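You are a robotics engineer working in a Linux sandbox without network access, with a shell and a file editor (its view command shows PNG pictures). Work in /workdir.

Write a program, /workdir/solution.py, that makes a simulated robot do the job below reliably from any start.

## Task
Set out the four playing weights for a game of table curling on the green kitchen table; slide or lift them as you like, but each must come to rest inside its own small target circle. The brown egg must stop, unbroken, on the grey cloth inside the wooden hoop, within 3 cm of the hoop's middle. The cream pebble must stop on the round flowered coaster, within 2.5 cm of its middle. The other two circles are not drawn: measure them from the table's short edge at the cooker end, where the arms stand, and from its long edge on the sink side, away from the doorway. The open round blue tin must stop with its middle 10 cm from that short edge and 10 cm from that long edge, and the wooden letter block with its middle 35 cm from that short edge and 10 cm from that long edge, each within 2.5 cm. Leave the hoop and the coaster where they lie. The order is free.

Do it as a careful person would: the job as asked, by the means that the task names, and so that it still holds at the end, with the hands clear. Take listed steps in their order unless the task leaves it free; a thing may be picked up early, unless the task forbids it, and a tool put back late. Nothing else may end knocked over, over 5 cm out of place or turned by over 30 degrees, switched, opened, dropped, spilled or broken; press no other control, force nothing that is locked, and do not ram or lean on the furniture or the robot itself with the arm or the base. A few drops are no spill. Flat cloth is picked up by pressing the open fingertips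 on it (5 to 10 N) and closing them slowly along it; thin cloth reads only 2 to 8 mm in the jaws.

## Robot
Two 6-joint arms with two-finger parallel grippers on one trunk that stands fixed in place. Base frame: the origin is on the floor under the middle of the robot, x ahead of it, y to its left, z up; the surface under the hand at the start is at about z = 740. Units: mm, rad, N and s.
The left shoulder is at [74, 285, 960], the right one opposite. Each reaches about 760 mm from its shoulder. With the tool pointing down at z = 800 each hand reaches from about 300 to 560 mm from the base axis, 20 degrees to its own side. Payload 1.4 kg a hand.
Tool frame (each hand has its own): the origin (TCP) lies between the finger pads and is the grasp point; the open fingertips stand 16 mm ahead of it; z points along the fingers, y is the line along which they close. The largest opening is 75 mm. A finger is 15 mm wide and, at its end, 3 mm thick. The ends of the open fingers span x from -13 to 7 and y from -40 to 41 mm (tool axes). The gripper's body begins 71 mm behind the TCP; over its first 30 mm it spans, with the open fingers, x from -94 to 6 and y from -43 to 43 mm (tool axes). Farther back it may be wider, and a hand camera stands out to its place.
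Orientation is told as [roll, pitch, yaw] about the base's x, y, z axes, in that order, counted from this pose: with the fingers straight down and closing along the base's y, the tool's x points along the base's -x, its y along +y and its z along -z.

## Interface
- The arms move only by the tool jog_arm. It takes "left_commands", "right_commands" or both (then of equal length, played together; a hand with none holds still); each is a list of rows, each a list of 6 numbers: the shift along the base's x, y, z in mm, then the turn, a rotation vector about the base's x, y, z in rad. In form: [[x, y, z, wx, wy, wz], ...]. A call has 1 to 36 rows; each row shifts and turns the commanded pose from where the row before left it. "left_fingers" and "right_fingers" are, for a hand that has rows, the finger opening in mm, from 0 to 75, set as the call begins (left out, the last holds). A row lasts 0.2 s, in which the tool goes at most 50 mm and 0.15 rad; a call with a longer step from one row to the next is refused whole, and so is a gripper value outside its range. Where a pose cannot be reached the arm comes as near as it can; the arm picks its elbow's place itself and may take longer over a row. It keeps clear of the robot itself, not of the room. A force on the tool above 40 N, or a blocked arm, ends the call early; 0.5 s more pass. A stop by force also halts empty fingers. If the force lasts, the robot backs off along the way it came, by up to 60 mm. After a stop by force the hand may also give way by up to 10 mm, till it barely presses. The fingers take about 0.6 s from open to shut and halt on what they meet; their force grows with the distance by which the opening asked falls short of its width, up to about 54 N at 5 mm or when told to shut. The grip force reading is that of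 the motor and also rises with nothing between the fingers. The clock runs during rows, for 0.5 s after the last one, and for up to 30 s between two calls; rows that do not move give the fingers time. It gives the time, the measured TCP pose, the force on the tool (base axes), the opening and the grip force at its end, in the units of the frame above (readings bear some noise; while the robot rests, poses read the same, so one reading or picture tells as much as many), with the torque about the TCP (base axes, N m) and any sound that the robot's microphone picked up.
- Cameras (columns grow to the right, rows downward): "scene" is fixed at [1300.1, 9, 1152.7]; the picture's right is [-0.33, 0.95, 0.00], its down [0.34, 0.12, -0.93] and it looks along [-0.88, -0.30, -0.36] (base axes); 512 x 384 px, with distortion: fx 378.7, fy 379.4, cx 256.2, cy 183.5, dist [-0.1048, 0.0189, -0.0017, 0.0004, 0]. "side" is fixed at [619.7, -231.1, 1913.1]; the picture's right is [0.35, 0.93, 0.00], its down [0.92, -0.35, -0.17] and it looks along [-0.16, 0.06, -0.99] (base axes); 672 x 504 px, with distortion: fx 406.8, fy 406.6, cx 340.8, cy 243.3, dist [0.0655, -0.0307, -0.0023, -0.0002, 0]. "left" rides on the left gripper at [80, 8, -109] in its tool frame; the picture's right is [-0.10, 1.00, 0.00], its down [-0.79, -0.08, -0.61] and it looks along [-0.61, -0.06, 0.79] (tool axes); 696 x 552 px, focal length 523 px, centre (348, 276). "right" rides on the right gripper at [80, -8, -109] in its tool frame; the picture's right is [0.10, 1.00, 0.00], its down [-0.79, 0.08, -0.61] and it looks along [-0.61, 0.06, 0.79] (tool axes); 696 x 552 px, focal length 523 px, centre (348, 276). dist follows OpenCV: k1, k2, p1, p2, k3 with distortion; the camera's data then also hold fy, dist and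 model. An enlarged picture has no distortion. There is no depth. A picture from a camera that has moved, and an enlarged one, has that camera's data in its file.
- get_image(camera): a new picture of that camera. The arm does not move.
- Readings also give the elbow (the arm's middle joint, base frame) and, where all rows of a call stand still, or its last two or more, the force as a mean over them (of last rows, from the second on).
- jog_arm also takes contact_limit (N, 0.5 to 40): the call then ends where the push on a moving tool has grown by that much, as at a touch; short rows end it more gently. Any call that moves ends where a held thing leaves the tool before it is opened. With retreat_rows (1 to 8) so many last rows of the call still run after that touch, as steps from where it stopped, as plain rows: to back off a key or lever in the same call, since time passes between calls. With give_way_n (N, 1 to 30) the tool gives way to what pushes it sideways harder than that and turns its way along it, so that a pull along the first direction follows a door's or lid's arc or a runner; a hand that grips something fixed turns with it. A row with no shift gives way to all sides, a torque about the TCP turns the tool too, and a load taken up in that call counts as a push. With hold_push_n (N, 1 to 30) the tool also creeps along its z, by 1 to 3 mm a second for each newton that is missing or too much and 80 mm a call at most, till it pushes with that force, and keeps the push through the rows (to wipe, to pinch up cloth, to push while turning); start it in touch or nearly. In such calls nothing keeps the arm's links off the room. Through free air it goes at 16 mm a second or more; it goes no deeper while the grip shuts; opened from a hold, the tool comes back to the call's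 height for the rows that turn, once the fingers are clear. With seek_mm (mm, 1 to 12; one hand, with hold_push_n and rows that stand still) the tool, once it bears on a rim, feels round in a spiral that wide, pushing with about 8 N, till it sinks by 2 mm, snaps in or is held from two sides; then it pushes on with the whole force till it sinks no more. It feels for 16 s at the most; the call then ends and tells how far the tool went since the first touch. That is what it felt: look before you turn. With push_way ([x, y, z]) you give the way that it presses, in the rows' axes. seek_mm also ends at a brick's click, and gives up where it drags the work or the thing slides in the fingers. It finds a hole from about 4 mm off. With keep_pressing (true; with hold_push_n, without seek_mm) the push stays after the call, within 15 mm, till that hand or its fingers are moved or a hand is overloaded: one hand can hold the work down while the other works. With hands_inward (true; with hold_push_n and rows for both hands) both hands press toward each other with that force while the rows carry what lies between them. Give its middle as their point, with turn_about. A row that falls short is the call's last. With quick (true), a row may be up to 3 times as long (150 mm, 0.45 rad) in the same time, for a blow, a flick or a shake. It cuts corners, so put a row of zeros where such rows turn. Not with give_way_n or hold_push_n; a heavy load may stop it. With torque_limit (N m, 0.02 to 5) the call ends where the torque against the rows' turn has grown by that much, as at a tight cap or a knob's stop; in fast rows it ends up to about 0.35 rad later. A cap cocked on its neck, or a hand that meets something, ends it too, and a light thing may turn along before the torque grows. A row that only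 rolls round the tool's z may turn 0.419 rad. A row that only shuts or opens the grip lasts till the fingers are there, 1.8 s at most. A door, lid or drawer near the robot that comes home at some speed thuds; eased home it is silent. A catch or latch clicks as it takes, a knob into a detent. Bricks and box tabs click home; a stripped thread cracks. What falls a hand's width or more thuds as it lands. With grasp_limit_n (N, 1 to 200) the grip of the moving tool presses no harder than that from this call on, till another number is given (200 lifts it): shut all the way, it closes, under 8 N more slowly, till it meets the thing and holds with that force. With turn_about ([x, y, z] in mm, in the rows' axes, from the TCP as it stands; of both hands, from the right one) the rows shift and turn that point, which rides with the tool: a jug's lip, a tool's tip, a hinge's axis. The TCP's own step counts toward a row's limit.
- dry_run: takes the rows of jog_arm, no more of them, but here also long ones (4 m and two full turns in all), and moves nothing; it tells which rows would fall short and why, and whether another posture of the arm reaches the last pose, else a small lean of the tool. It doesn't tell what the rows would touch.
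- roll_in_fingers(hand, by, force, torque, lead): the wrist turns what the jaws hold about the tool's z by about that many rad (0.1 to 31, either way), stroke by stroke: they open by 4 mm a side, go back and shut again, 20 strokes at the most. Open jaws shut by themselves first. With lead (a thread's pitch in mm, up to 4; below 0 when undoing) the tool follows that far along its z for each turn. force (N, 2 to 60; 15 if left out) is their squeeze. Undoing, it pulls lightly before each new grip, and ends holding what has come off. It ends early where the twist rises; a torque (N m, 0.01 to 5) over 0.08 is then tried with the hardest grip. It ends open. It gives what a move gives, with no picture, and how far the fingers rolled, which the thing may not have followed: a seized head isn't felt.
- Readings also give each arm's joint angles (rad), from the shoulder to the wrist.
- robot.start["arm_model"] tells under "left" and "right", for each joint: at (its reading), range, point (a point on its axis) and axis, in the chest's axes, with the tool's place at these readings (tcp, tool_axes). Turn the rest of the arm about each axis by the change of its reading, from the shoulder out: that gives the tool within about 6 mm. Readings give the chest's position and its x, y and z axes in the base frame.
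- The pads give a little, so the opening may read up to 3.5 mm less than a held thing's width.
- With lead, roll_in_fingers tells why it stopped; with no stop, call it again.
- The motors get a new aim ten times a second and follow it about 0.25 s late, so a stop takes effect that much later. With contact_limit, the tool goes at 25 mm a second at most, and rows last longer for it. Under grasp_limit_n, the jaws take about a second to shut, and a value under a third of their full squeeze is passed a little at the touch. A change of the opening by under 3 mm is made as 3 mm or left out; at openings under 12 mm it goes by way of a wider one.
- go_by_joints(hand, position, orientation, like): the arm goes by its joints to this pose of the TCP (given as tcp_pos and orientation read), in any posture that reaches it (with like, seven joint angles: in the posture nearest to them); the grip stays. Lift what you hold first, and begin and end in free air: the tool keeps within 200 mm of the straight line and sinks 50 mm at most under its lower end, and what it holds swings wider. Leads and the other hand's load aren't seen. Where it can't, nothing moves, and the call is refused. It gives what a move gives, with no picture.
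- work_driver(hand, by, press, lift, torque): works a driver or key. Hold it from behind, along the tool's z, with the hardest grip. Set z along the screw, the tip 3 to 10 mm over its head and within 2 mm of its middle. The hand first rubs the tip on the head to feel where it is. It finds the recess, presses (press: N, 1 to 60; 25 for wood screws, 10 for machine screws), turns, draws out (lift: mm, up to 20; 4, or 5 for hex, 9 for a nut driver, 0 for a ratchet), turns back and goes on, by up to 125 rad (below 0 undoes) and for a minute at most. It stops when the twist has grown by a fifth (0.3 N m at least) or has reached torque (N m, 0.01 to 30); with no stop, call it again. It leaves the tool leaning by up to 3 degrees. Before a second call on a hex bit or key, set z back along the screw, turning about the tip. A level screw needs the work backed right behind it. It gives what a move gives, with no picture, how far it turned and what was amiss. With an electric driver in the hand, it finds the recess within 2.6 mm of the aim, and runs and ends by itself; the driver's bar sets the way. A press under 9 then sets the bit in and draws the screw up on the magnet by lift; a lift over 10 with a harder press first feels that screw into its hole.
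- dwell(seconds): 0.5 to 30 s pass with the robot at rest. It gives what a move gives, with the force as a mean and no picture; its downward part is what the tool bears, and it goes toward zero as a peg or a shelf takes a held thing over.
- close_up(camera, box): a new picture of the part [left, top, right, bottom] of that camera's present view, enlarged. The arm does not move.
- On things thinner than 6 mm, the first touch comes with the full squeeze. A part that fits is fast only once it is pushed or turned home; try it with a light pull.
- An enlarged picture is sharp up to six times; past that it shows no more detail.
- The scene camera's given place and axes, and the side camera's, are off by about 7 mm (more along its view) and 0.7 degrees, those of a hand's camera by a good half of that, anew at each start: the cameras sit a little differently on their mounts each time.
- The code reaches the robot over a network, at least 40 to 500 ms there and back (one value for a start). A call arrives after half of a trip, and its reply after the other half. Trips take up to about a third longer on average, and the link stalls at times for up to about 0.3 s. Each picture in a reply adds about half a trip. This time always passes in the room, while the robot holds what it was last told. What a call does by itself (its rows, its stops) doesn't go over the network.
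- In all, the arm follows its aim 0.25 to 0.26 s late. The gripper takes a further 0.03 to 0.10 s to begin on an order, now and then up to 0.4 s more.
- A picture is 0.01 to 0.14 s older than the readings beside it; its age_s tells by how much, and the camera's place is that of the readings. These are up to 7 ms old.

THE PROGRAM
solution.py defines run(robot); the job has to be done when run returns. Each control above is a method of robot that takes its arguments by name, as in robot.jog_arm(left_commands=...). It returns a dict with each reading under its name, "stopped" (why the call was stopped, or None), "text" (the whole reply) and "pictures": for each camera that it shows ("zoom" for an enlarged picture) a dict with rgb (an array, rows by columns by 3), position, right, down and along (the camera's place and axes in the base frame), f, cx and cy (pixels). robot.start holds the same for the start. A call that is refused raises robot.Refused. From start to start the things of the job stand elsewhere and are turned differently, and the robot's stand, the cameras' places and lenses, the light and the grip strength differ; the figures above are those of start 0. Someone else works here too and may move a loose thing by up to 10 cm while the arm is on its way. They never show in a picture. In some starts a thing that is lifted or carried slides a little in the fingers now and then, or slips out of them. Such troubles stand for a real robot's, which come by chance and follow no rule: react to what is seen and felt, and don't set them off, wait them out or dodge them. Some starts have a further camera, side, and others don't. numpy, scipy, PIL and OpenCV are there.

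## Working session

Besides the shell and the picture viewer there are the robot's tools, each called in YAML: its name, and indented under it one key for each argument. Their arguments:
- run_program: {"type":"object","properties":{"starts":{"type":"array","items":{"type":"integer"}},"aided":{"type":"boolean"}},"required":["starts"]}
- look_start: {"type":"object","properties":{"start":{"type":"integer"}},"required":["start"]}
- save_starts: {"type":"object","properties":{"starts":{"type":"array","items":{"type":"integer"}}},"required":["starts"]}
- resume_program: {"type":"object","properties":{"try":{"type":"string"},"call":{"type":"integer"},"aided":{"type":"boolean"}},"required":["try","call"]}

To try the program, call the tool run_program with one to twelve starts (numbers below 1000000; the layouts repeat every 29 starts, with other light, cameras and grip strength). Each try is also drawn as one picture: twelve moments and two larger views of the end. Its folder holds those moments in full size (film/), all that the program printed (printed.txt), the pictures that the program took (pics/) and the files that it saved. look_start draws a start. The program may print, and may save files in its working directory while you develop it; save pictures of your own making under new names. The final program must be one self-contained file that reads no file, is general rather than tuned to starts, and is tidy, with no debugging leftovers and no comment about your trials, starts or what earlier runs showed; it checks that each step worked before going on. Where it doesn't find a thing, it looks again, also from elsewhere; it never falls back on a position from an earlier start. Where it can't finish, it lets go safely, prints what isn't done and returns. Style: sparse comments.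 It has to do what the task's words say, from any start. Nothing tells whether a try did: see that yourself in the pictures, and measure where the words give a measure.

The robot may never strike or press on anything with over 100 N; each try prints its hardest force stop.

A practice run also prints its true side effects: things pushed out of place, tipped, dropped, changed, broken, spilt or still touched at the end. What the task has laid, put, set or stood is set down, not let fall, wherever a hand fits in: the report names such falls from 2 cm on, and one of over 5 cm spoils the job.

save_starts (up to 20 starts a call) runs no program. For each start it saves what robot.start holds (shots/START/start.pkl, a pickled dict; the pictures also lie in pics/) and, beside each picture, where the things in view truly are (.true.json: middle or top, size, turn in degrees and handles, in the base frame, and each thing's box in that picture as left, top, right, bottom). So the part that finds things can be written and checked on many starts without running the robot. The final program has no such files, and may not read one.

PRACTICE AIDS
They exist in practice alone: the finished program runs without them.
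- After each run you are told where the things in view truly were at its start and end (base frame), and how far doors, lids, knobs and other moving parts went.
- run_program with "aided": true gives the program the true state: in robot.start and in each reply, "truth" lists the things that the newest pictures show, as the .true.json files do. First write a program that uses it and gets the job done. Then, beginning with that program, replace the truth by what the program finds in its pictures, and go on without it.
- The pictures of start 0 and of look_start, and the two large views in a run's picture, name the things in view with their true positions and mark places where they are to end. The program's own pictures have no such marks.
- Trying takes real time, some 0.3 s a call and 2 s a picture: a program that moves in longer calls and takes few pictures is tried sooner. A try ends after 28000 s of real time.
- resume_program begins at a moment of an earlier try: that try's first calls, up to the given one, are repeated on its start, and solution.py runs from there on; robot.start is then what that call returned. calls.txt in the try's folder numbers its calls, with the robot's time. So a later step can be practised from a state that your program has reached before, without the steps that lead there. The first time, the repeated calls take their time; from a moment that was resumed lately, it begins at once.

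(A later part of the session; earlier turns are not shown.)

run_program:
  starts: [0]
  aided: true

```text
start 0: the program ran to its end; ended at 232 s after 135 calls; force stops 0; side effects: none; picture: runs/010_start0/film.png
truly, at the start (base frame, mm): egg middle [317.0, 77.0, 761.0], turned -141.0 degrees; darning hoop middle [243.0, -165.0, 744.0], turned -165.0 degrees; pebble middle [569.0, -185.0, 761.0], turned -45.0 degrees; cork coaster middle [653.0, -347.0, 742.0], turned -23.0 degrees; tin of silver polish middle [371.0, -83.0, 748.0], turned 31.0 degrees; kitchen table top [407.0, -407.0, 740.0], turned -45.0 degrees; alphabet block middle [470.0, -278.0, 758.0], turned -171.0 degrees; mug middle [454.0, -564.0, 787.0], turned -45.0 degrees
truly, at the end (base frame, mm): egg middle [240.0, -180.0, 760.0], turned -147.0 degrees; darning hoop middle [243.0, -165.0, 744.0], turned -165.0 degrees; pebble middle [654.0, -349.0, 765.0], turned 3.0 degrees; cork coaster middle [653.0, -347.0, 742.0], turned -23.0 degrees; tin of silver polish middle [326.0, -14.0, 748.0], turned 50.0 degrees; kitchen table top [407.0, -407.0, 740.0], turned -45.0 degrees; alphabet block middle [499.0, -194.0, 758.0], turned -160.0 degrees; mug middle [454.0, -564.0, 787.0], turned -45.0 degrees
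tries [1, 1, 1, 1] seeks 1 fails 1 odd 0 miss [3.0, 10.0, 7.0, 1.0] cpu 72
```

```bash
cd /workdir && wc -l src/* && sed -n '19,200p' runs/010_start0/trace.txt | cut -c1-170 | sed 's/  */ /g'
```

```text
   98 src/a_kin.py
  268 src/b_view.py
  207 src/c_arm.py
  271 src/d_find.py
  131 src/e_plan.py
  341 src/f_job.py
 1316 total
 57.7 locate mug OK [0.0, 0.48] views 15 moved None err [-12.3 1.7] yaw 0 1.9s
 57.7 locate hoop OK [0.0, 0.55] views 15 moved None err [6.1 2.8] yaw 0 1.7s
 57.7 locate coaster OK [0.0, 0.57] views 15 moved None err [ 4.8 -0.4] yaw 0 1.6s
 57.7 locate tin OK [0.0, 0.4] views 15 moved None err [ 3.4 -0.2] yaw 0 1.6s
 57.7 locate egg OK [0.0, 0.62] views 15 moved None err [ 1.9 -2.4] yaw 38 2.6s
 57.7 locate block OK [0.0, 0.35] views 15 moved None err [ 4.9 -0.8] yaw 12 2.7s
 57.7 locate pebble OK [0.0, 0.56] views 15 moved None err [ 4.2 -2.1] yaw -47 5.7s
 57.7 SURVEY True [(1902, 3571, 6.6), (4595, 6044, 6.2), (7331, 8064, 5.7)] (array([860., 616.]), 10) [(7, array([ 74.5, 5.8, -107.7]), array([-0.2, 0.4, 0.3, -0.2
 57.7 SHIFT pebble right lean 28 short 0 yaw -47 [ 570.3 -182.5] -> [ 653.4 -346.1]
 91.0 jog r 11 [ 87.8 335.3 -91.7] went [ 90. 334.3 -91.6] F [-4.7, -2.8, -0.6] w 75.0 0.0 75.0
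 91.0 fit True [(102, 125, 1.7), (214, 216, 1.6)] [ 2.2 0.4 -1.5] [-0.6 0.1 -0. ]
 91.0 locate pebble OK [0.47] views [15] moved [-1.1 0.6] err [ 3.1 -1.8] yaw -48 0.1s
 93.7 jog r 4 [ 3.9 -10.4 -35.3] went [ 6.1 -5.1 -30.6] F [0.2, 0.6, 1.3] w 75.0 0.1 
 94.6 jog r 1 [-2.5 -4.8 -4.7] went [-2.4 -5.9 -6.6] F [-3.9, -1.6, 1.6] w 75.0 0.1 
 94.6 fit True [(83, 101, 1.4), (155, 169, 1.8)] [-0.3 2.9 0. ] [-0.1 -0. 0.2]
 94.6 locate pebble OK [0.47] views [16] moved [ 1.5 -2.3] err [ 5.8 -1.2] yaw -48 0.1s
 98.0 jog r 8 [ 13. -15.3 -41.1] went [ 9.5 -17.6 -42.8] F [-5.9, -1.9, 1.3] w 75.0 0.0 
 98.9 jog r 1 [3.2 2.1 1.6] went [2.8 1.5 0.8] F [-11.7, -3.2, 0.5] w 75.0 0.0 
 100.4 jog r 2 [0. 0. 0.] went [2.3 0.6 1.1] F [3.2, 1.6, 2.1] w 58.9 40.9 0
 100.4 TAKE True width 58.9 left [-1.6 0.4 -0.5]
 100.4 locate mug OK [0.39] views [17] moved [0. 0.] err [-12.3 1.7] yaw 0 0.1s
 100.4 locate hoop FAIL [0.02, 0.08] views [17] moved [0. 0.] err [6.1 2.8] yaw 0 0.3s
 100.4 locate coaster OK [0.51] views [17] moved [0. 0.] err [ 4.8 -0.4] yaw 0 0.0s
 100.4 locate tin OK [0.34] views [17] moved [0. 0.] err [ 3.4 -0.2] yaw 0 0.0s
 100.4 locate egg OK [0.48, 0.48] views [17] moved [0. 0.] err [ 1.9 -2.4] yaw 38 0.3s
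 100.4 locate block OK [0.4] views [17] moved [0. 0.] err [ 4.9 -0.8] yaw 12 0.2s
 100.4 ROUTE cost 4.9 height 20 length 183
 100.4 TRUTH pebble [ 570. -184. 762.] -> [ 565. -185. 762.] tilt 1
 104.1 jog r 3 [-1.6 0.6 19.5] went [-5.2 -0.7 1.2] F [2.0, 0.0, -3.4] w 58.9 41.6 
 104.1 TRUTH pebble [ 565. -185. 762.] -> [ 562. -185. 774.] tilt 2
 105.5 jog r 3 [ 3.6 1.3 18.3] went [-2.5 -0.3 12.8] F [11.8, 4.7, -5.0] w 58.9 41.0 
 105.5 TRUTH pebble [ 562. -185. 774.] -> [ 566. -184. 777.] tilt 1
 106.6 jog r 2 [6.1 1.6 5.5] went [4. 2.7 2.6] F [3.1, 0.9, -3.4] w 58.9 41.3 
 106.6 TRUTH pebble [ 566. -184. 777.] -> [ 609. -262. 786.] tilt 1
 108.5 jog r 6 [ 41.9 -82.8 2.9] went [ 41.7 -80.3 9.1] F [-8.1, -0.1, -2.7] w 58.9 41.3 
 108.5 TRUTH pebble [ 609. -262. 786.] -> [ 654. -346. 787.] tilt 1
 110.5 jog r 6 [ 40. -84.3 -6.6] went [ 43.2 -84.6 0.6] F [-14.9, 2.0, -2.5] w 58.9 41.8 
 110.5 fit True [(25, 28, 1.1), (46, 49, 1.0)] [ 0.1 1.2 -3.2] [0.2 0.1 0.2]
 110.5 locate coaster OK [0.54] views [18] moved [0. 0.] err [ 4.8 -0.4] yaw 0 0.0s
 110.5 TRUTH pebble [ 654. -346. 787.] -> [ 646. -346. 766.] tilt 1
 112.3 jog r 2 [-3.5 -0.3 -8.3] went [ -6.9 0.5 -20.1] F [11.5, -1.5, -2.2] w 58.9 41.4 
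 112.3 TRUTH pebble [ 646. -346. 766.] -> [ 646. -350. 768.] tilt 0
 113.5 jog r 2 [ 3.7 -1.2 11.9] went [-0.2 -1.7 1.9] F [-8.4, 0.3, -4.3] w 58.9 41.0 
 113.5 TRUTH pebble [ 646. -350. 768.] -> [ 652. -351. 780.] tilt 1
 114.7 jog r 2 [ 3.9 0.5 10. ] went [ 5.4 -1. 12.8] F [-7.5, 0.3, -3.8] w 58.9 40.2 
 114.7 TRUTH pebble [ 652. -351. 780.] -> [ 651. -351. 771.] tilt 2
 116.6 jog r 6 [ -1.4 1.5 -17.8] went [-0.2 -0.1 -9.4] F [-0.2, -1.0, -3.3] w 58.9 41.4 
 118.1 jog r 3 [-1.2 1.6 -8.4] went [ 0.4 2. -1.8] F [-16.2, 1.6, -2.7] w 58.9 41.5 
 119.4 jog r 3 [-1.6 -0.4 -6.6] went [ 0.3 0.1 -2.9] F [-7.9, 0.2, -1.5] w 58.9 41.1 
 120.7 jog r 2 [0. 0. 0.] went [ 2.2 -0.5 0.9] F [-3.7, 0.2, -2.0] w 74.9 0.1 75.0
 122.7 jog r 6 [-27.8 0.2 73. ] went [-19.6 0.8 72.2] F [4.4, -1.8, -1.2] w 74.9 0.2 
 122.7 fit True [(18, 29, 1.3), (51, 57, 1.4)] [ 0.6 -1.1 -2.6] [-0.1 0.1 -0.2]
 122.7 locate pebble OK [0.41, 0.41] views [19] moved [ 2.5 -0.8] err [ 5. -2.4] yaw -4 0.5s
 122.7 locate coaster OK [0.42] views [19] moved [0. 0.] err [ 4.8 -0.4] yaw 0 0.0s
 122.7 DONE pebble miss 2.6
 122.7 SHIFT egg right lean 0 short 0 yaw 38 [316.8 81.3] -> [ 242. -167.3]
 128.5 jog r 17 [-320.3 430.7 1.3] went [-319.2 433.2 11. ] F [1.9, 2.3, 1.4] w 74.9 0.0 75.0
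 128.5 fit True [(9, 11, 0.7), (21, 26, 1.0)] [ 2.1 -1.1 -0.4] [-0.1 -0.1 0.2]
 128.5 locate egg OK [0.61] views [20] moved [-0.6 0.7] err [ 1. -2.4] yaw 40 0.0s
 130.9 jog r 5 [ -3.3 -0.6 -48.5] went [ -4.6 -0.8 -42.9] F [0.2, -1.4, 2.0] w 74.9 0.2 
 131.9 jog r 1 [ 0.9 0.1 -5.8] went [-0.1 -1.7 -9. ] F [-4.3, -5.7, 1.0] w 74.9 0.0 
 131.9 fit True [(7, 9, 0.2), (21, 21, 0.4)] [ 0.2 -0.2 -0.6] [-0. 0. 0.1]
 131.9 locate egg OK [0.61] views [21] moved [0.5 0.1] err [ 1.3 -2.9] yaw 41 0.1s
 134.7 jog r 7 [ 1.5 2.2 -42.3] went [ 3. 4.1 -40. ] F [-1.1, -1.8, 1.5] w 74.9 0.0 
 135.7 jog r 1 [-1.5 -2.2 -2.3] went [-0.9 -3.1 -5.3] F [2.6, 4.4, 1.1] w 74.9 0.0 
 136.7 jog r 1 [-0.6 0.9 3. ] went [-1.3 0.8 0.6] F [1.8, 0.9, -0.1] w 74.9 0.0 
 140.0 jog r 2 [0. 0. 0.] went [ 0.2 -0.4 1.8] F [-2.9, -3.6, 0.2] w 42.0 4.6 0
 140.0 TAKE True width 42.0 left [0.5 0.5 0.7]
 140.0 locate mug OK [0.47] views [22] moved [0. 0.] err [-12.3 1.7] yaw 0 0.1s
 140.0 locate hoop OK [0.57] views [22] moved [0. 0.] err [6.1 2.8] yaw 0 0.0s
 140.0 locate coaster OK [0.55] views [22] moved [0. 0.] err [ 4.8 -0.4] yaw 0 0.0s
 140.0 locate tin OK [0.28] views [22] moved [0. 0.] err [ 3.4 -0.2] yaw 0 0.0s
 140.0 locate block OK [0.39] views [22] moved [0. 0.] err [ 4.9 -0.8] yaw 12 0.2s
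 140.0 locate pebble OK [0.41, 0.42] views [22] moved [0. 0.] err [ 5. -2.4] yaw -4 0.5s
 140.0 ROUTE cost 5.3 height 20 length 260
 140.0 TRUTH egg [318. 77. 761.] -> [315. 74. 769.] tilt 1
 143.6 jog r 3 [ 0.5 0.6 20.7] went [-1.9 -2.4 9. ] F [5.8, 6.9, -3.2] w 42.0 5.2 
 143.6 TRUTH egg [315. 74. 769.] -> [317. 76. 779.] tilt 0
 144.8 jog r 2 [ 2.4 3. 11.7] went [1.2 0.9 9.3] F [-0.2, 0.5, -2.3] w 42.0 5.1 
 144.8 TRUTH egg [317. 76. 779.] -> [292. -1. 788.] tilt 1
 146.8 jog r 6 [-22.9 -81.8 1.7] went [-22.7 -78.2 7.5] F [3.6, 5.3, -2.1] w 42.0 5.7 
 146.8 TRUTH egg [292. -1. 788.] -> [268. -88. 784.] tilt 1
 148.7 jog r 6 [-24.8 -87.3 -5.9] went [-24.1 -87.5 -4.3] F [4.0, 5.0, -3.3] w 42.0 5.4 
 148.7 TRUTH egg [268. -88. 784.] -> [ 241. -169. 785.] tilt 0
 150.7 jog r 6 [-25.4 -83.6 -1.6] went [-26.1 -82.2 -0.2] F [2.3, 2.6, -2.6] w 42.0 5.5 
 150.7 fit True [(26, 31, 0.8), (64, 66, 1.1)] [ 0.9 0.2 -0.9] [-0.2 -0.4 0.2]
 150.7 locate hoop OK [0.5] views [23] moved [0. 0.] err [6.1 2.8] yaw 0 0.0s
 150.7 TRUTH egg [ 241. -169. 785.] -> [ 245. -168. 770.] tilt 1
 153.4 jog r 7 [ 0.1 -0.9 -19.5] went [ 3. 1.1 -14.7] F [-0.3, 0.4, 1.9] w 42.0 5.4 
 153.4 TRUTH egg [ 245. -168. 770.] -> [ 242. -171. 766.] tilt 1
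 154.9 jog r 3 [-3.2 -2.6 -4.9] went [-3.6 -2.7 -5. ] F [-1.6, -1.3, 1.9] w 42.0 5.1 
 154.9 TRUTH egg [ 242. -171. 766.] -> [ 239. -180. 760.] tilt 24
 156.2 jog r 2 [0. 0. 0.] went [-0.3 -0.7 -0.7] F [-0.7, -0.1, 1.1] w 74.9 0.1 75.0
 158.1 jog r 6 [ 0.2 0.1 87.7] went [-2.6 -3.6 83.3] F [-0.6, 1.2, -2.2] w 74.9 0.0 
 158.1 fit True [(34, 53, 0.6), (84, 88, 0.8)] [ 0.3 0.9 -0. ] [-0. -0.3 0.1]
 158.1 locate egg OK [0.64] views [24] moved [ -4.2 -11.9] err [3. 1.5] yaw 37 0.1s
 158.1 locate hoop OK [0.53] views [24] moved [0. 0.] err [6.1 2.8] yaw 0 0.0s
 158.1 DONE egg miss 12.6
 158.1 SHIFT tin right lean 0 short 0 yaw 40 [370.3 -81.3] -> [321. -15.6]
 161.2 jog r 5 [132.2 91.3 -1.6] went [133.4 95.8 3.3] F [-7.8, -5.2, 0.4] w 74.9 0.1 75.0
 161.2 fit True [(53, 57, 1.2), (100, 103, 1.1)] [ 0.3 1.6 -0.9] [-0.1 -0.2 0.2]
 161.2 locate tin OK [0.69] views [25] moved [0.5 1.2] err [ 2.9 -1.4] yaw 0 0.0s
 163.8 jog r 6 [ -1.8 -5.3 -66.8] went [ 0.5 -2.8 -62.9] F [-1.1, 0.7, 1.4] w 74.9 0.1 
 163.8 fit True [(31, 31, 0.3), (58, 58, 0.4)] [ 0.2 -0. -0.4] [-0.1 -0. 0.1]
 163.8 locate tin OK [0.65] views [26] moved [0.5 0.9] err [ 2.7 -2.4] yaw 0 0.0s
 166.2 jog r 5 [ -1.2 -1.3 -25.6] went [ -1.4 -2.5 -26.4] F [-2.5, -1.8, 2.8] w 74.9 0.0 
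 166.2 TRUTH tin of silver polish [371. -83. 748.] -> [375. -80. 748.] tilt 0
 168.2 jog r 2 [0. 0. 0.] went [ 0.5 0.3 -0.9] F [0.8, 2.0, 0.9] w 65.7 15.5 0
 168.2 TAKE True width 65.7 left [-0.2 0.6 1.7]
 168.2 locate mug OK [0.47] views [27] moved [0. 0.] err [-12.3 1.7] yaw 0 0.1s
 168.2 locate hoop OK [0.43] views [27] moved [0. 0.] err [6.1 2.8] yaw 0 0.0s
 168.2 locate coaster OK [0.55] views [27] moved [0. 0.] err [ 4.8 -0.4] yaw 0 0.0s
 168.2 locate egg OK [0.53] views [27] moved [0. 0.] err [3. 1.5] yaw 37 0.1s
 168.2 locate block OK [0.39] views [27] moved [0. 0.] err [ 4.9 -0.8] yaw 12 0.2s
 168.2 locate pebble OK [0.41, 0.42] views [27] moved [0. 0.] err [ 5. -2.4] yaw -4 0.6s
 168.2 ROUTE cost 4.4 height 16 length 81
 168.2 TRUTH tin of silver polish [375. -80. 748.] -> [371. -84. 752.] tilt 1
 172.2 jog r 3 [-0.2 0.6 17.7] went [-4.8 -3.5 4.9] F [1.4, 1.2, -3.8] w 65.7 15.6 
 172.2 TRUTH tin of silver polish [371. -84. 752.] -> [374. -82. 764.] tilt 0
 173.5 jog r 2 [ 4.6 4.1 12.8] went [ 3.2 2.7 11.9] F [1.0, 1.0, -4.5] w 65.7 14.6 
 173.5 TRUTH tin of silver polish [374. -82. 764.] -> [330. -19. 769.] tilt 1
 175.3 jog r 5 [-49.4 65.4 1. ] went [-46.1 64.1 6. ] F [-0.6, -1.5, -2.2] w 65.7 15.8 
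 175.3 fit True [(12, 17, 1.7), (27, 33, 1.7)] [ 2.3 -1.5 -1.5] [ 0. -0. -0.]
 175.3 TRUTH tin of silver polish [330. -19. 769.] -> [326. -14. 767.] tilt 1
 177.1 jog r 2 [-4.7 2.7 -7.9] went [-3.8 5.2 -2.4] F [-2.6, -4.1, 0.8] w 65.7 15.6 
 177.1 TRUTH tin of silver polish [326. -14. 767.] -> [326. -14. 748.] tilt 1
 179.3 jog r 7 [ -0.9 -2.9 -20.7] went [ 0.7 -0.4 -18.6] F [0.2, 1.0, 1.1] w 65.7 15.4 
 180.4 jog r 2 [-1.6 -2.5 -2.1] went [ 0.1 -0.5 -0.2] F [1.3, 0.3, 1.8] w 65.7 15.4 
 181.7 jog r 2 [0. 0. 0.] went [-0.2 -0.2 -0.1] F [0.0, 1.3, 1.6] w 74.9 0.1 75.0
 183.7 jog r 6 [ 0.5 -0.2 90.6] went [-4.7 -6.9 79.1] F [-1.6, -0.5, -2.3] w 74.9 0.1 
 183.7 fit True [(29, 35, 0.6), (63, 66, 0.7)] [ 0.5 0.4 -0.8] [-0.1 -0. -0.1]
 183.7 locate tin OK [0.68] views [28] moved [4.4 5.5] err [ 1.9 -1.9] yaw 9 0.0s
 183.7 DONE tin miss 7.0
 183.7 SHIFT block right lean 0 short 0 yaw 12 [ 470.8 -277. ] -> [ 497.8 -192.3]
 187.7 jog r 9 [ 156.1 -257.7 6.7] went [ 157.5 -253.6 13.2] F [-9.6, -1.3, -0.1] w 74.9 0.1 75.0
 187.7 fit True [(98, 110, 0.7), (205, 210, 0.7)] [0.8 0.6 0.4] [-0. -0.1 -0. ]
 187.7 locate block OK [0.55] views [29] moved [-1.3 -0.4] err [4.3 0.5] yaw 8 0.1s
 190.3 jog r 5 [ -3. -4.4 -50.9] went [ 0. -3.4 -44.9] F [0.1, 0.3, 1.4] w 74.9 0.1 
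 191.3 jog r 1 [-3.1 -1.7 -6.2] went [-3.4 -2.4 -6.8] F [-2.7, -0.2, 1.8] w 74.9 0.0 
 191.3 fit True [(78, 85, 1.3), (164, 166, 1.0)] [0.3 1.3 0.2] [-0.1 -0.1 0.2]
 191.3 locate block OK [0.55] views [30] moved [ 0.3 -0.2] err [4.7 0.4] yaw 9 0.1s
 194.4 jog r 7 [ 0.4 -0.2 -39.3] went [ 2.4 -1.1 -37.1] F [-0.5, 1.0, 2.2] w 74.9 0.1 
 195.3 jog r 1 [-2.1 0.7 -2.1] went [-2.2 0.1 -3.2] F [0.2, 1.4, 1.8] w 74.9 0.1 
 199.3 jog r 2 [0. 0. 0.] went [-0.9 0. -1.6] F [-2.0, 0.2, 1.3] w 35.5 16.4 0
 199.3 TAKE True width 35.5 left [1. 0.5 2.8]
 199.3 locate mug OK [0.34] views [31] moved [0. 0.] err [-12.3 1.7] yaw 0 0.1s
 199.3 locate hoop OK [0.49] views [31] moved [0. 0.] err [6.1 2.8] yaw 0 0.0s
 199.3 locate coaster OK [0.55] views [31] moved [0. 0.] err [ 4.8 -0.4] yaw 0 0.0s
 199.3 locate tin OK [0.3] views [31] moved [0. 0.] err [ 1.9 -1.9] yaw 9 0.0s
 199.3 locate egg OK [0.57] views [31] moved [0. 0.] err [3. 1.5] yaw 37 0.1s
 199.3 locate pebble OK [0.42, 0.41] views [31] moved [0. 0.] err [ 5. -2.4] yaw -4 0.6s
 199.3 ROUTE cost 4.4 height 16 length 89
 199.3 TRUTH alphabet block [ 471. -280. 758.] -> [ 464. -280. 762.] tilt 2
 203.1 jog r 3 [ 1.1 0.7 18.6] went [-7. -0.9 4.7] F [-3.4, -0.4, -1.9] w 35.5 16.1 
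 203.1 TRUTH alphabet block [ 464. -280. 762.] -> [ 472. -280. 777.] tilt 0
 204.5 jog r 3 [ 8.1 1.6 13.9] went [ 8.5 2.7 15.1] F [-1.4, -0.6, -2.1] w 35.5 16.4 
 204.5 TRUTH alphabet block [ 472. -280. 777.] -> [ 506. -196. 786.] tilt 2
 206.5 jog r 6 [27.1 85.1 -0.5] went [33.8 84.1 9.1] F [-8.2, -2.7, 0.2] w 35.5 15.6 
 206.5 fit True [(36, 45, 0.9), (98, 101, 0.9)] [ 0.4 -1.2 0.4] [-0.1 -0. -0.2]
 206.5 TRUTH alphabet block [ 506. -196. 786.] -> [ 500. -193. 777.] tilt 1
 208.5 jog r 3 [ -7. 1.7 -13.8] went [-6.1 3. -9.7] F [-0.1, -0.9, 0.7] w 35.5 16.4 
 208.5 TRUTH alphabet block [ 500. -193. 777.] -> [ 499. -193. 758.] tilt 0
 210.6 jog r 7 [ -0.9 -1.4 -19. ] went [ -1.3 -0.4 -18.4] F [-1.1, 0.0, 1.3] w 35.5 15.6 
 212.0 jog r 2 [0. 0. 0.] went [-0.6 -0.4 -1.7] F [0.3, -0.3, 0.1] w 74.7 0.0 75.0
 214.0 jog r 6 [ 0.3 0.6 91.7] went [-4.8 -1.6 78.3] F [2.6, 0.3, -1.6] w 74.7 0.1 
 214.0 fit True [(44, 51, 0.6), (112, 116, 0.6)] [ 0.5 0.6 -0.6] [-0. -0.1 0. ]
 214.0 locate block OK [0.56] views [32] moved [0.5 0.2] err [ 3.3 -0.3] yaw 20 0.1s
 214.0 DONE block miss 0.5
 214.0 INSPECT
 218.1 jog r 13 [-246. -280.9 143.9] went [-240.3 -279.7 150.8] F [6.2, -2.7, 1.8] w 74.7 0.1 
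 218.1 locate hoop OK [0.49] views [33] moved [0. 0.] err [6.1 2.8] yaw 0 0.0s
 218.1 locate coaster OK [0.55] views [33] moved [0. 0.] err [ 4.8 -0.4] yaw 0 0.0s
 218.1 locate tin OK [0.29] views [33] moved [0. 0.] err [ 1.9 -1.9] yaw 9 0.0s
 218.1 locate egg OK [0.57] views [33] moved [12.6 4.1] err [ 9. -10.2] yaw 30 0.1s
 218.1 SEEK egg
 224.4 jog l 21 [ -24. -571.9 -50.9] went [ -25.8 -568.7 -46.5] F [-1.5, 3.8, -0.3] w 0.0 38.7 0
 224.4 fit True [(160, 183, 1.2), (293, 313, 1.1)] [-0.2 -0. -0.6] [ 0.4 -0.1 -0. ]
 224.4 locate egg OK [0.54] views [34, 35] moved [-12.3 -1.2] err [ 1.2 -0.7] yaw 32 0.1s
 224.4 SEEK egg True
 224.4 locate block OK [0.38] views [33] moved [0. 0.] err [ 3.3 -0.3] yaw 20 0.1s
 224.4 locate pebble OK [0.41] views [33] moved [0. 0.] err [ 5. -2.4] yaw -4 0.1s
 231.8 jog l 21 [ 25.6 566.2 54.3] went [ 26.7 562.6 49.8] F [3.1, 3.1, 2.3] w 0.0 39.3 
```

View /workdir/runs/010_start0/film.png

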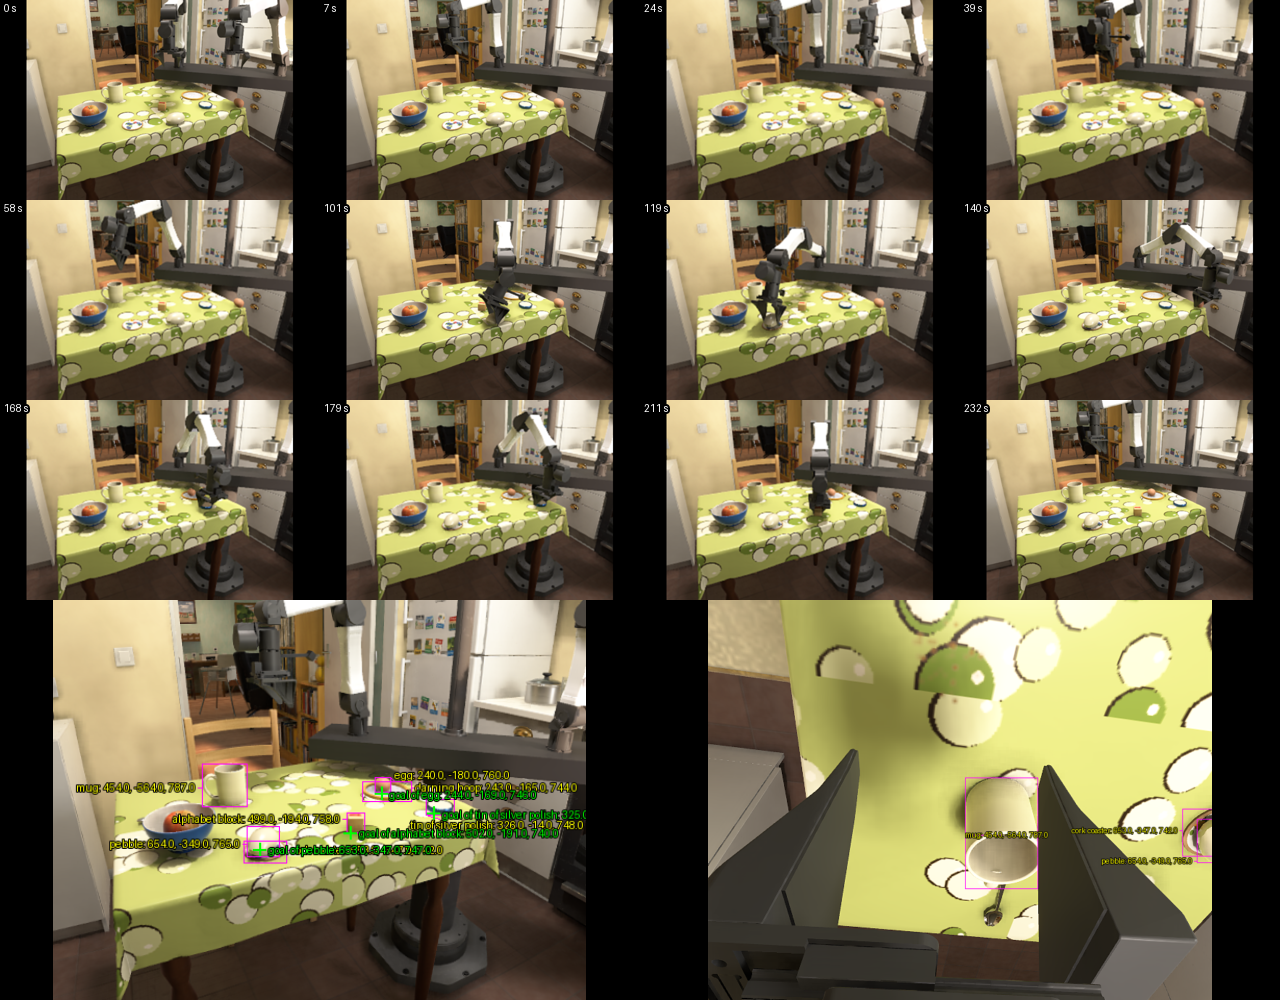

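```bash
cd /workdir && ls && cat build.sh && wc -l src/*.py dev.py && cat src/a_kin.py src/b_view.py
```

```text
build.sh
dev.py
exp2.py
gtmap.npz
handerr.py
kin.py
mkmap.py
off.py
pics
runs
shots
showlog.py
solution.py
src
start0
t1.py
t10.py
t11.py
t12.py
t2.py
t3.py
t4.py
t5.py
t6.py
t7.py
t8.py
t9.py
tools_common.py
vis0.py
#!/bin/bash
cd /workdir; cat src/[a-f]_*.py > solution.py; [ "$1" = dev ] && cat dev.py >> solution.py; python -c "import solution"; rm -rf __pycache__; wc -l solution.py
   98 src/a_kin.py
  268 src/b_view.py
  207 src/c_arm.py
  271 src/d_find.py
  131 src/e_plan.py
  341 src/f_job.py
   83 dev.py
 1399 total
"""Sets out the four weights for table curling.

The pattern of the tablecloth serves as a map: every hand picture is fitted to it, which
tells where the hand truly is. Things are found by their colours and outlines.
"""
import copy

import cv2
import numpy as np
from scipy import ndimage
from scipy.optimize import least_squares
from scipy.spatial.transform import Rotation, Slerp

TABLE_Z = 740.0
OPEN = 75.0
SIDE = {"left": 1, "right": -1}
UP = np.array([0.0, 0.0, 1.0])


# ---------------------------------------------------------------- geometry and kinematics

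SHOULDER_OUT, UPPER_ARM, FOREARM, ELBOW_BEND, WRIST = 20.0, 264.0, 252.2, 0.2402, 74.0
WRIST_TO_TCP = np.array([44.0, 0.0, 166.3])
JOINT_MIN = np.array([-2.4, -1.53, ELBOW_BEND + 0.15, -1.53, -1.53, -2.05])
JOINT_MAX = np.array([2.4, 2.05, 3.05, 1.53, 1.53, 2.05])


def norm(v):
    return np.linalg.norm(v, axis=-1)


def wrap(angle, period=2 * np.pi):
    return (angle + period / 2) % period - period / 2


def polar(angle, radius=1.0):
    return np.stack([radius * np.cos(angle), radius * np.sin(angle)], -1)


def bearing(v):
    return np.arctan2(v[..., 1], v[..., 0])


def lifted(xy, z):
    xy = np.asarray(xy, float)
    return np.concatenate([xy, np.broadcast_to(z, xy.shape[:-1])[..., None]], -1)


def turn(vector):
    return Rotation.from_rotvec(vector).as_matrix()


def turn_vector(matrix):
    return Rotation.from_matrix(matrix).as_rotvec()


def about(axis, angle):
    angle = np.asarray(angle, float)
    return turn(angle.reshape(-1, 1) * np.eye(3)[axis]).reshape(angle.shape + (3, 3))


def tool_axes(yaw, lean=0.0):
    """Fingers down, closing level across `yaw`, their tips leaning out toward `yaw`."""
    return about(2, yaw) @ about(1, np.pi - np.asarray(lean))


def skeleton(base, q):
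    """The places of the shoulder, the elbow and the two wrist joints."""
    swing, upper, bend, pitch = np.moveaxis(q, -1, 0)[:4]
    links = [(SHOULDER_OUT, np.pi / 2), (UPPER_ARM, upper), (FOREARM, upper + bend - ELBOW_BEND),
             (WRIST, upper + bend + pitch)]
    return base + np.cumsum([lifted(polar(swing, length * np.sin(a)), length * np.cos(a)) for length, a in links], 0)


def forward(base, q):
    swing, upper, bend, pitch, yaw, roll = np.moveaxis(q, -1, 0)
    axes = about(2, swing) @ about(1, upper + bend + pitch) @ about(0, yaw) @ about(2, roll)
    return skeleton(base, q)[-1] + axes @ WRIST_TO_TCP, axes


def inverse(base, tcp, axes):
    """Joint angles for these poses; the elbow is straight where they lie too far."""
    wrist = tcp - axes @ WRIST_TO_TCP - base
    swing = bearing(wrist)
    m = about(2, -swing) @ axes
    hang = np.arctan2(m[..., 0, 2], m[..., 2, 2]) % (2 * np.pi)
    out = norm(wrist[..., :2]) - SHOULDER_OUT - WRIST * np.sin(hang)
    high = wrist[..., 2] - WRIST * np.cos(hang)
    cosine = (out**2 + high**2 - UPPER_ARM**2 - FOREARM**2) / (2 * UPPER_ARM * FOREARM)
    elbow = np.arccos(np.clip(cosine, -1, 1))
    upper = np.arctan2(out, high) - np.arctan2(FOREARM * np.sin(elbow), UPPER_ARM + FOREARM * np.cos(elbow))
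    bend = elbow + ELBOW_BEND
    yaw = -np.arcsin(np.clip(m[..., 1, 2], -1, 1))
    return np.stack([swing, upper, bend, hang - upper - bend, yaw, np.arctan2(m[..., 1, 0], m[..., 1, 1])], -1)


def joint_room(q):
    return np.minimum(q - JOINT_MIN, JOINT_MAX - q).min(-1)


# ---------------------------------------------------------------- pictures

FINGER_FACE_X = 7.0
FINGER_Z = np.array([-71.0, -55.0, -15.0, 12.1])
FINGER_THICK = np.array([24.0, 22.9, 6.3, 1.6])
FINGER_BACK_X = np.array([-90.0, -62.0, -24.0, -13.0])


def blur(image, sigma):
    return cv2.GaussianBlur(image, (0, 0), sigma)


def disc(radius):
    size = 2 * int(round(radius)) + 1
    return cv2.getStructuringElement(cv2.MORPH_ELLIPSE, (size, size))


def ramp(value, low, high):
    return np.clip((value - low) / (high - low), 0, 1)


def through(matrix, points):
    """Applies a homography to 2D points."""
    out = points @ matrix[:, :2].T + matrix[:, 2]
    return out[..., :2] / out[..., 2:]


def lens_of(picture):
    fy = picture.get("fy", picture["f"])
    return np.array([[picture["f"], 0, picture["cx"] - 0.5], [0, fy, picture["cy"] - 0.5], [0, 0, 1]])


def axes_of(picture):
    return Rotation.from_matrix([picture["right"], picture["down"], picture["along"]]).as_matrix()


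class Grid:
    """A raster on the table's plane; columns run along x, rows along y."""

    def __init__(self, low, high, step):
        self.low, self.step = np.asarray(low, float), step
        self.size = tuple(int(n) for n in (np.asarray(high) - self.low) // step + 1)
        self.matrix = np.array([[step, 0, self.low[0]], [0, step, self.low[1]], [0, 0, 1]])
        self.xy = self.low + step * np.stack(np.meshgrid(*map(np.arange, self.size)), -1)

    def at(self, raster, points):
        cell = np.rint((points[..., :2] - self.low) / self.step).astype(int)
        return raster[cell[..., 1].clip(0, self.size[1] - 1), cell[..., 0].clip(0, self.size[0] - 1)]


class View:
    """A picture without distortion, with its camera's place and colour layers."""

    def __init__(self, rgb, lens, place, axes, free=None):
        self.rgb, self.lens, self.place, self.axes = rgb, lens, np.array(place, float), axes
        self.free = np.ones(rgb.shape[:2], np.uint8) if free is None else free
        self.cache = {}
        self.smooth = blur(rgb.astype(np.float32), 0.8)
        red, green, blue = cv2.split(np.log(self.smooth + 12))
        self.light = 0.6 * blue + 0.4 * green
        warm, pale = red - green, blue - green
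        likely = (self.free > 0) & (warm < 0.12) & (warm > -0.2) & (pale < -0.3) & (green > 4.6)
        if likely.sum() > 500:
            self.warm, self.pale = warm - np.median(warm[likely]), pale - np.median(pale[likely])
            self.bright = green - np.median(green[likely])
        else:
            self.warm, self.pale, self.bright = warm, pale + 0.6, green - 5.3
        self.blue = blue - red
        self.green = ramp(self.warm, 0.09, 0.05) * ramp(pale, -0.16, -0.26) * ramp(self.bright, -1.2, -0.9)
        self.green *= np.maximum(ramp(self.pale, 0.26, 0.18), ramp(self.warm, -0.0, -0.03))

    def plane(self, z=TABLE_Z):
        """The homography from a level plane to the picture."""
        return self.lens @ self.axes @ np.column_stack([[1, 0, 0], [0, 1, 0], z * UP - self.place])

    def project(self, points):
        seen = (points - self.place) @ (self.lens @ self.axes).T
        return np.where(seen[..., 2:] > 1, seen[..., :2] / np.maximum(seen[..., 2:], 1), -1e3)

    def sample(self, layer, points):
        """The layer's values at 3D points, and whether they are in free view."""
        pixels = self.project(points).astype(np.float32).reshape(-1, points.shape[-2], 2)
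        values = cv2.remap(layer, pixels, None, cv2.INTER_LINEAR, borderMode=cv2.BORDER_REPLICATE)
        seen = cv2.remap(self.free, pixels, None, cv2.INTER_NEAREST) > 0
        return values.reshape(points.shape[:-1] + layer.shape[2:]), seen.reshape(points.shape[:-1])

    def flatten(self, layer, grid, z=TABLE_Z):
        """The layer as seen from above on a level plane, and where it is in free view."""
        matrix = self.plane(z) @ grid.matrix
        values = cv2.warpPerspective(layer, matrix, grid.size, flags=cv2.INTER_LINEAR | cv2.WARP_INVERSE_MAP)
        seen = cv2.warpPerspective(self.free, matrix, grid.size, flags=cv2.INTER_NEAREST | cv2.WARP_INVERSE_MAP)
        ahead = (grid.xy - self.place[:2]) @ self.axes[2, :2] + (z - self.place[2]) * self.axes[2, 2] > 0
        return values, (seen > 0) & ahead

    def coarseness(self, xy):
        """Millimetres of table to a pixel, along the line of sight."""
        ray = lifted(xy, TABLE_Z) - self.place
        return norm(ray) * np.maximum(ray @ self.axes[2], 1) / (self.lens[0, 0] * (self.place[2] - TABLE_Z))

    def cover(self, points, margin):
        """A mask of the picture that hides the hull of these 3D points."""
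        mask = np.zeros_like(self.free)
        pixels = self.project(points)
        pixels = pixels[pixels[:, 0] != -1e3].clip(-2e4, 2e4).astype(np.int32)
        if len(pixels) > 2:
            hull = cv2.convexHull(pixels)
            cv2.fillConvexPoly(mask, hull, 1)
            cv2.polylines(mask, [hull], True, 1, 2 * margin + 1)
        return mask

    def without(self, bodies, margin=4):
        """This view with the hulls of some sets of points masked."""
        view = copy.copy(self)
        for points in bodies:
            view.free = view.free & ~self.cover(points, margin)
        return view

    def mask_balls(self, balls):
        for ball in balls:
            depth = (ball[:3] - self.place) @ self.axes[2]
            if depth > ball[3]:
                middle = self.project(ball[:3]).astype(int).tolist()
                cv2.circle(self.free, middle, int(ball[3] * self.lens[0, 0] / depth), 0, -1)


class SceneCamera:
    """The fixed camera; enlarged pictures of the part that matters are laid into its view."""

    def __init__(self, robot):
        self.robot, picture = robot, robot.start["pictures"]["scene"]
        self.place, self.axes = np.array(picture["position"], float), axes_of(picture)
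        self.lens, self.distortion = lens_of(picture), np.array(picture.get("dist", np.zeros(5)), float)
        self.size = np.array(picture["rgb"].shape[1::-1])

    def pixels(self, points):
        """Where points appear in the raw picture, and whether they lie within it."""
        rays = (points - self.place) @ self.axes.T
        rays[:, 2] = np.maximum(rays[:, 2], 0.8 * norm(rays[:, :2]))
        pixels = cv2.projectPoints(rays, np.zeros(3), np.zeros(3), self.lens, self.distortion)[0][:, 0]
        return pixels.clip(0, self.size - 1).astype(int), ((pixels >= 0) & (pixels < self.size)).all(1)

    def green_points(self):
        """Points at table height that look like the cloth."""
        points = lifted(Grid((150, -800), (1100, 800), 10).xy.reshape(-1, 2), TABLE_Z)
        pixels, within = self.pixels(points)
        rgb = self.robot.get_image(camera="scene")["pictures"]["scene"]["rgb"]
        red, green, blue = rgb[pixels[:, 1], pixels[:, 0]].T
        return points[within & (green > 0.93 * red) & (blue < 0.78 * green) & (green > 60)]

    def view(self, points, scale=2.5):
        lens = np.array([[scale, 0, (scale - 1) / 2], [0, scale, (scale - 1) / 2], [0, 0, 1]]) @ self.lens
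        size = tuple(int(n * scale) for n in self.size)
        source = cv2.initUndistortRectifyMap(self.lens, self.distortion, None, lens, size, cv2.CV_32FC2)[0]
        whole = self.robot.get_image(camera="scene")["pictures"]["scene"]["rgb"]
        rgb = cv2.remap(whole, source, None, cv2.INTER_LINEAR)
        free = cv2.remap(np.ones(whole.shape[:2], np.uint8), source, None, cv2.INTER_NEAREST)
        low, high = np.percentile(self.pixels(np.vstack([points, points + 50 * UP]))[0], [0.3, 99.7], axis=0)
        tile = np.array([208, 156])
        counts = np.ceil((high - low) / tile).clip(1).astype(int)
        first = ((low + high - counts * tile) / 2).astype(int)
        for index in np.ndindex(*counts):
            corner = (first + tile * index).clip(0, self.size - tile)
            zoom = self.robot.close_up(camera="scene", box=np.r_[corner, corner + tile].tolist())["pictures"]["zoom"]
            inlay = lens @ np.linalg.inv(lens_of(zoom))
            cv2.warpAffine(zoom["rgb"], inlay[:2], size, rgb, borderMode=cv2.BORDER_TRANSPARENT)
        return View(rgb, lens, self.place, self.axes, free)


def fit_mount(pictures, place, axes):
    """The hand camera's true place in the tool frame, from the outline of the shut fingers."""
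    brightest = np.max([picture["rgb"][..., 1] for picture in pictures], axis=0).astype(np.float32)
    level = (np.median(brightest[300:420, 320:380]) + np.median(brightest[150:200, 280:420])) / 2
    labels, _ = ndimage.label(brightest[:440] < level)
    fingers = labels == np.bincount(labels[330:400, 310:390].ravel(), minlength=2)[1:].argmax() + 1
    top = fingers.any(1).argmax()
    if not 160 < top < 265:
        return place
    rows = np.arange(top + 6, top + 170, 4)
    left, right = fingers[rows].argmax(1), fingers.shape[1] - fingers[rows, ::-1].argmax(1)
    pixels = np.vstack([[fingers[top].nonzero()[0].mean(), top - 0.5],
                        np.column_stack([left - 0.5, rows]), np.column_stack([right - 0.5, rows])])
    rays = lifted(pixels, 1) @ np.linalg.inv(lens_of(pictures[0])).T @ axes

    def misfit(eye):
        _, y, z = (eye + rays * (FINGER_FACE_X - eye[0]) / rays[:, :1]).T
        sides = np.abs(y[1:]) - np.interp(z[1:], FINGER_Z, FINGER_THICK)
        return np.r_[np.r_[sides, 3 * (z[0] - FINGER_Z[-1])] * place[0] / eye[0], (eye - place) / 25]

    fit = least_squares(misfit, place, bounds=(place - 30, place + 30), loss="soft_l1", f_scale=0.2)
    return fit.x if np.median(np.abs(fit.fun)) < 0.4 else place


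# ---------------------------------------------------------------- matching the cloth's pattern

def pattern(view, grid, fine, usable=None):
    """The cloth's pattern in a view, seen from above, and where it is known."""
    light, seen = view.flatten(view.light, grid)
    green = (view.flatten(view.green, grid)[0] > 0.5) & seen
    green = cv2.morphologyEx(green.astype(np.uint8), cv2.MORPH_OPEN, disc(4 / grid.step))
    if usable is None:
        usable = cv2.distanceTransform(1 - green, cv2.DIST_L2, 3) * grid.step < 35
    known = (seen & usable & (view.coarseness(grid.xy) < 7)).astype(np.float32)
    sharp, broad = (blur(light * known, s / grid.step) / (blur(known, s / grid.step) + 1e-6) for s in (fine, 6 * fine))
    return np.clip(sharp - broad, -0.25, 0.25) * known, known


def match(first, second, grid, half, reach):
    """Pairs of table points at which two patterns look alike."""
    half, reach = int(half / grid.step), int(reach / grid.step)
    (own, own_known), (other, other_known) = first, second
    other, other_known = np.pad(other, reach), np.pad(other_known, reach)
    shared = cv2.blur(own_known * second[1], (2 * half + 1,) * 2, borderType=cv2.BORDER_CONSTANT)
    power = cv2.blur(own * own, (2 * half + 1,) * 2)
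    spots = np.argwhere(((shared > 0.5) & (power > 0.045**2))[half:-half:half * 2 // 3, half:-half:half * 2 // 3])
    pairs = []
    for row, column in spots * (half * 2 // 3):
        patch = np.s_[row:row + 2 * half + 1, column:column + 2 * half + 1]
        window = np.s_[row:row + 2 * (half + reach) + 1, column:column + 2 * (half + reach) + 1]
        product, a, b = (cv2.matchTemplate(big, small, cv2.TM_CCORR) for big, small in (
            (other[window], own[patch]), (other[window]**2, own_known[patch]), (other_known[window], own[patch]**2)))
        floor = 0.03**2 * own[patch].size
        score = product / np.sqrt(np.maximum(a, floor) * np.maximum(b, floor))
        _, best, _, (i, j) = cv2.minMaxLoc(score)
        if best > 0.55 and 0 < min(i, j) and max(i, j) < 2 * reach:
            before = np.array([score[j, i - 1], score[j - 1, i]])
            after = np.array([score[j, i + 1], score[j + 1, i]])
            shift = np.array([i, j]) - reach + 0.5 * (after - before) / (2 * best - before - after + 1e-9)
            spot = grid.xy[row + half, column + half]
            pairs.append([spot, spot + shift * grid.step])
    return np.array(pairs).reshape(-1, 2, 2)


def agreeing(pairs, tolerance, least):
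    """The pairs that fit one mild homography, or none if they are too few."""
    if len(pairs) >= least:
        matrix, inliers = cv2.findHomography(pairs[:, 0].copy(), pairs[:, 1].copy(), cv2.RANSAC, tolerance)
        if matrix is not None and inliers.sum() >= max(least, 0.35 * len(pairs)):
            return pairs[inliers[:, 0] > 0]
    return pairs[:0]


def adjust(pose_views, start, links):
    """Finds the camera errors (in standard deviations) at which all matched points meet.

    A link is (view, other view or None for the map, pairs of table points).
    """
    pose_views(start)
    frozen = [(through(a.plane(), pairs[:, 0]), b and np.linalg.inv(b.plane())) for a, b, pairs in links]

    def misses(errors):
        pose_views(errors)
        out = []
        for (a, b, pairs), (pixels, back) in zip(links, frozen):
            matrix = np.linalg.inv(a.plane())
            out.append(through(back @ b.plane() @ matrix if b else matrix, pixels) - pairs[:, 1])
        return np.vstack(out)

    errors = start
    for scale in (30, 15, 8, 4, 2, 1, 1):
        miss = misses(errors)
        weight = np.repeat(1 / np.sqrt(1 + (norm(miss) / scale)**2), 2) / 1.5
        slope = np.stack([(misses(errors + step) - miss).ravel() / 1e-3 for step in 1e-3 * np.eye(len(errors))], 1)
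        slope *= weight[:, None]
        errors = errors - np.linalg.solve(slope.T @ slope + np.eye(len(errors)),
                                          slope.T @ (weight * miss.ravel()) + errors)
    return errors, norm(misses(errors))
```

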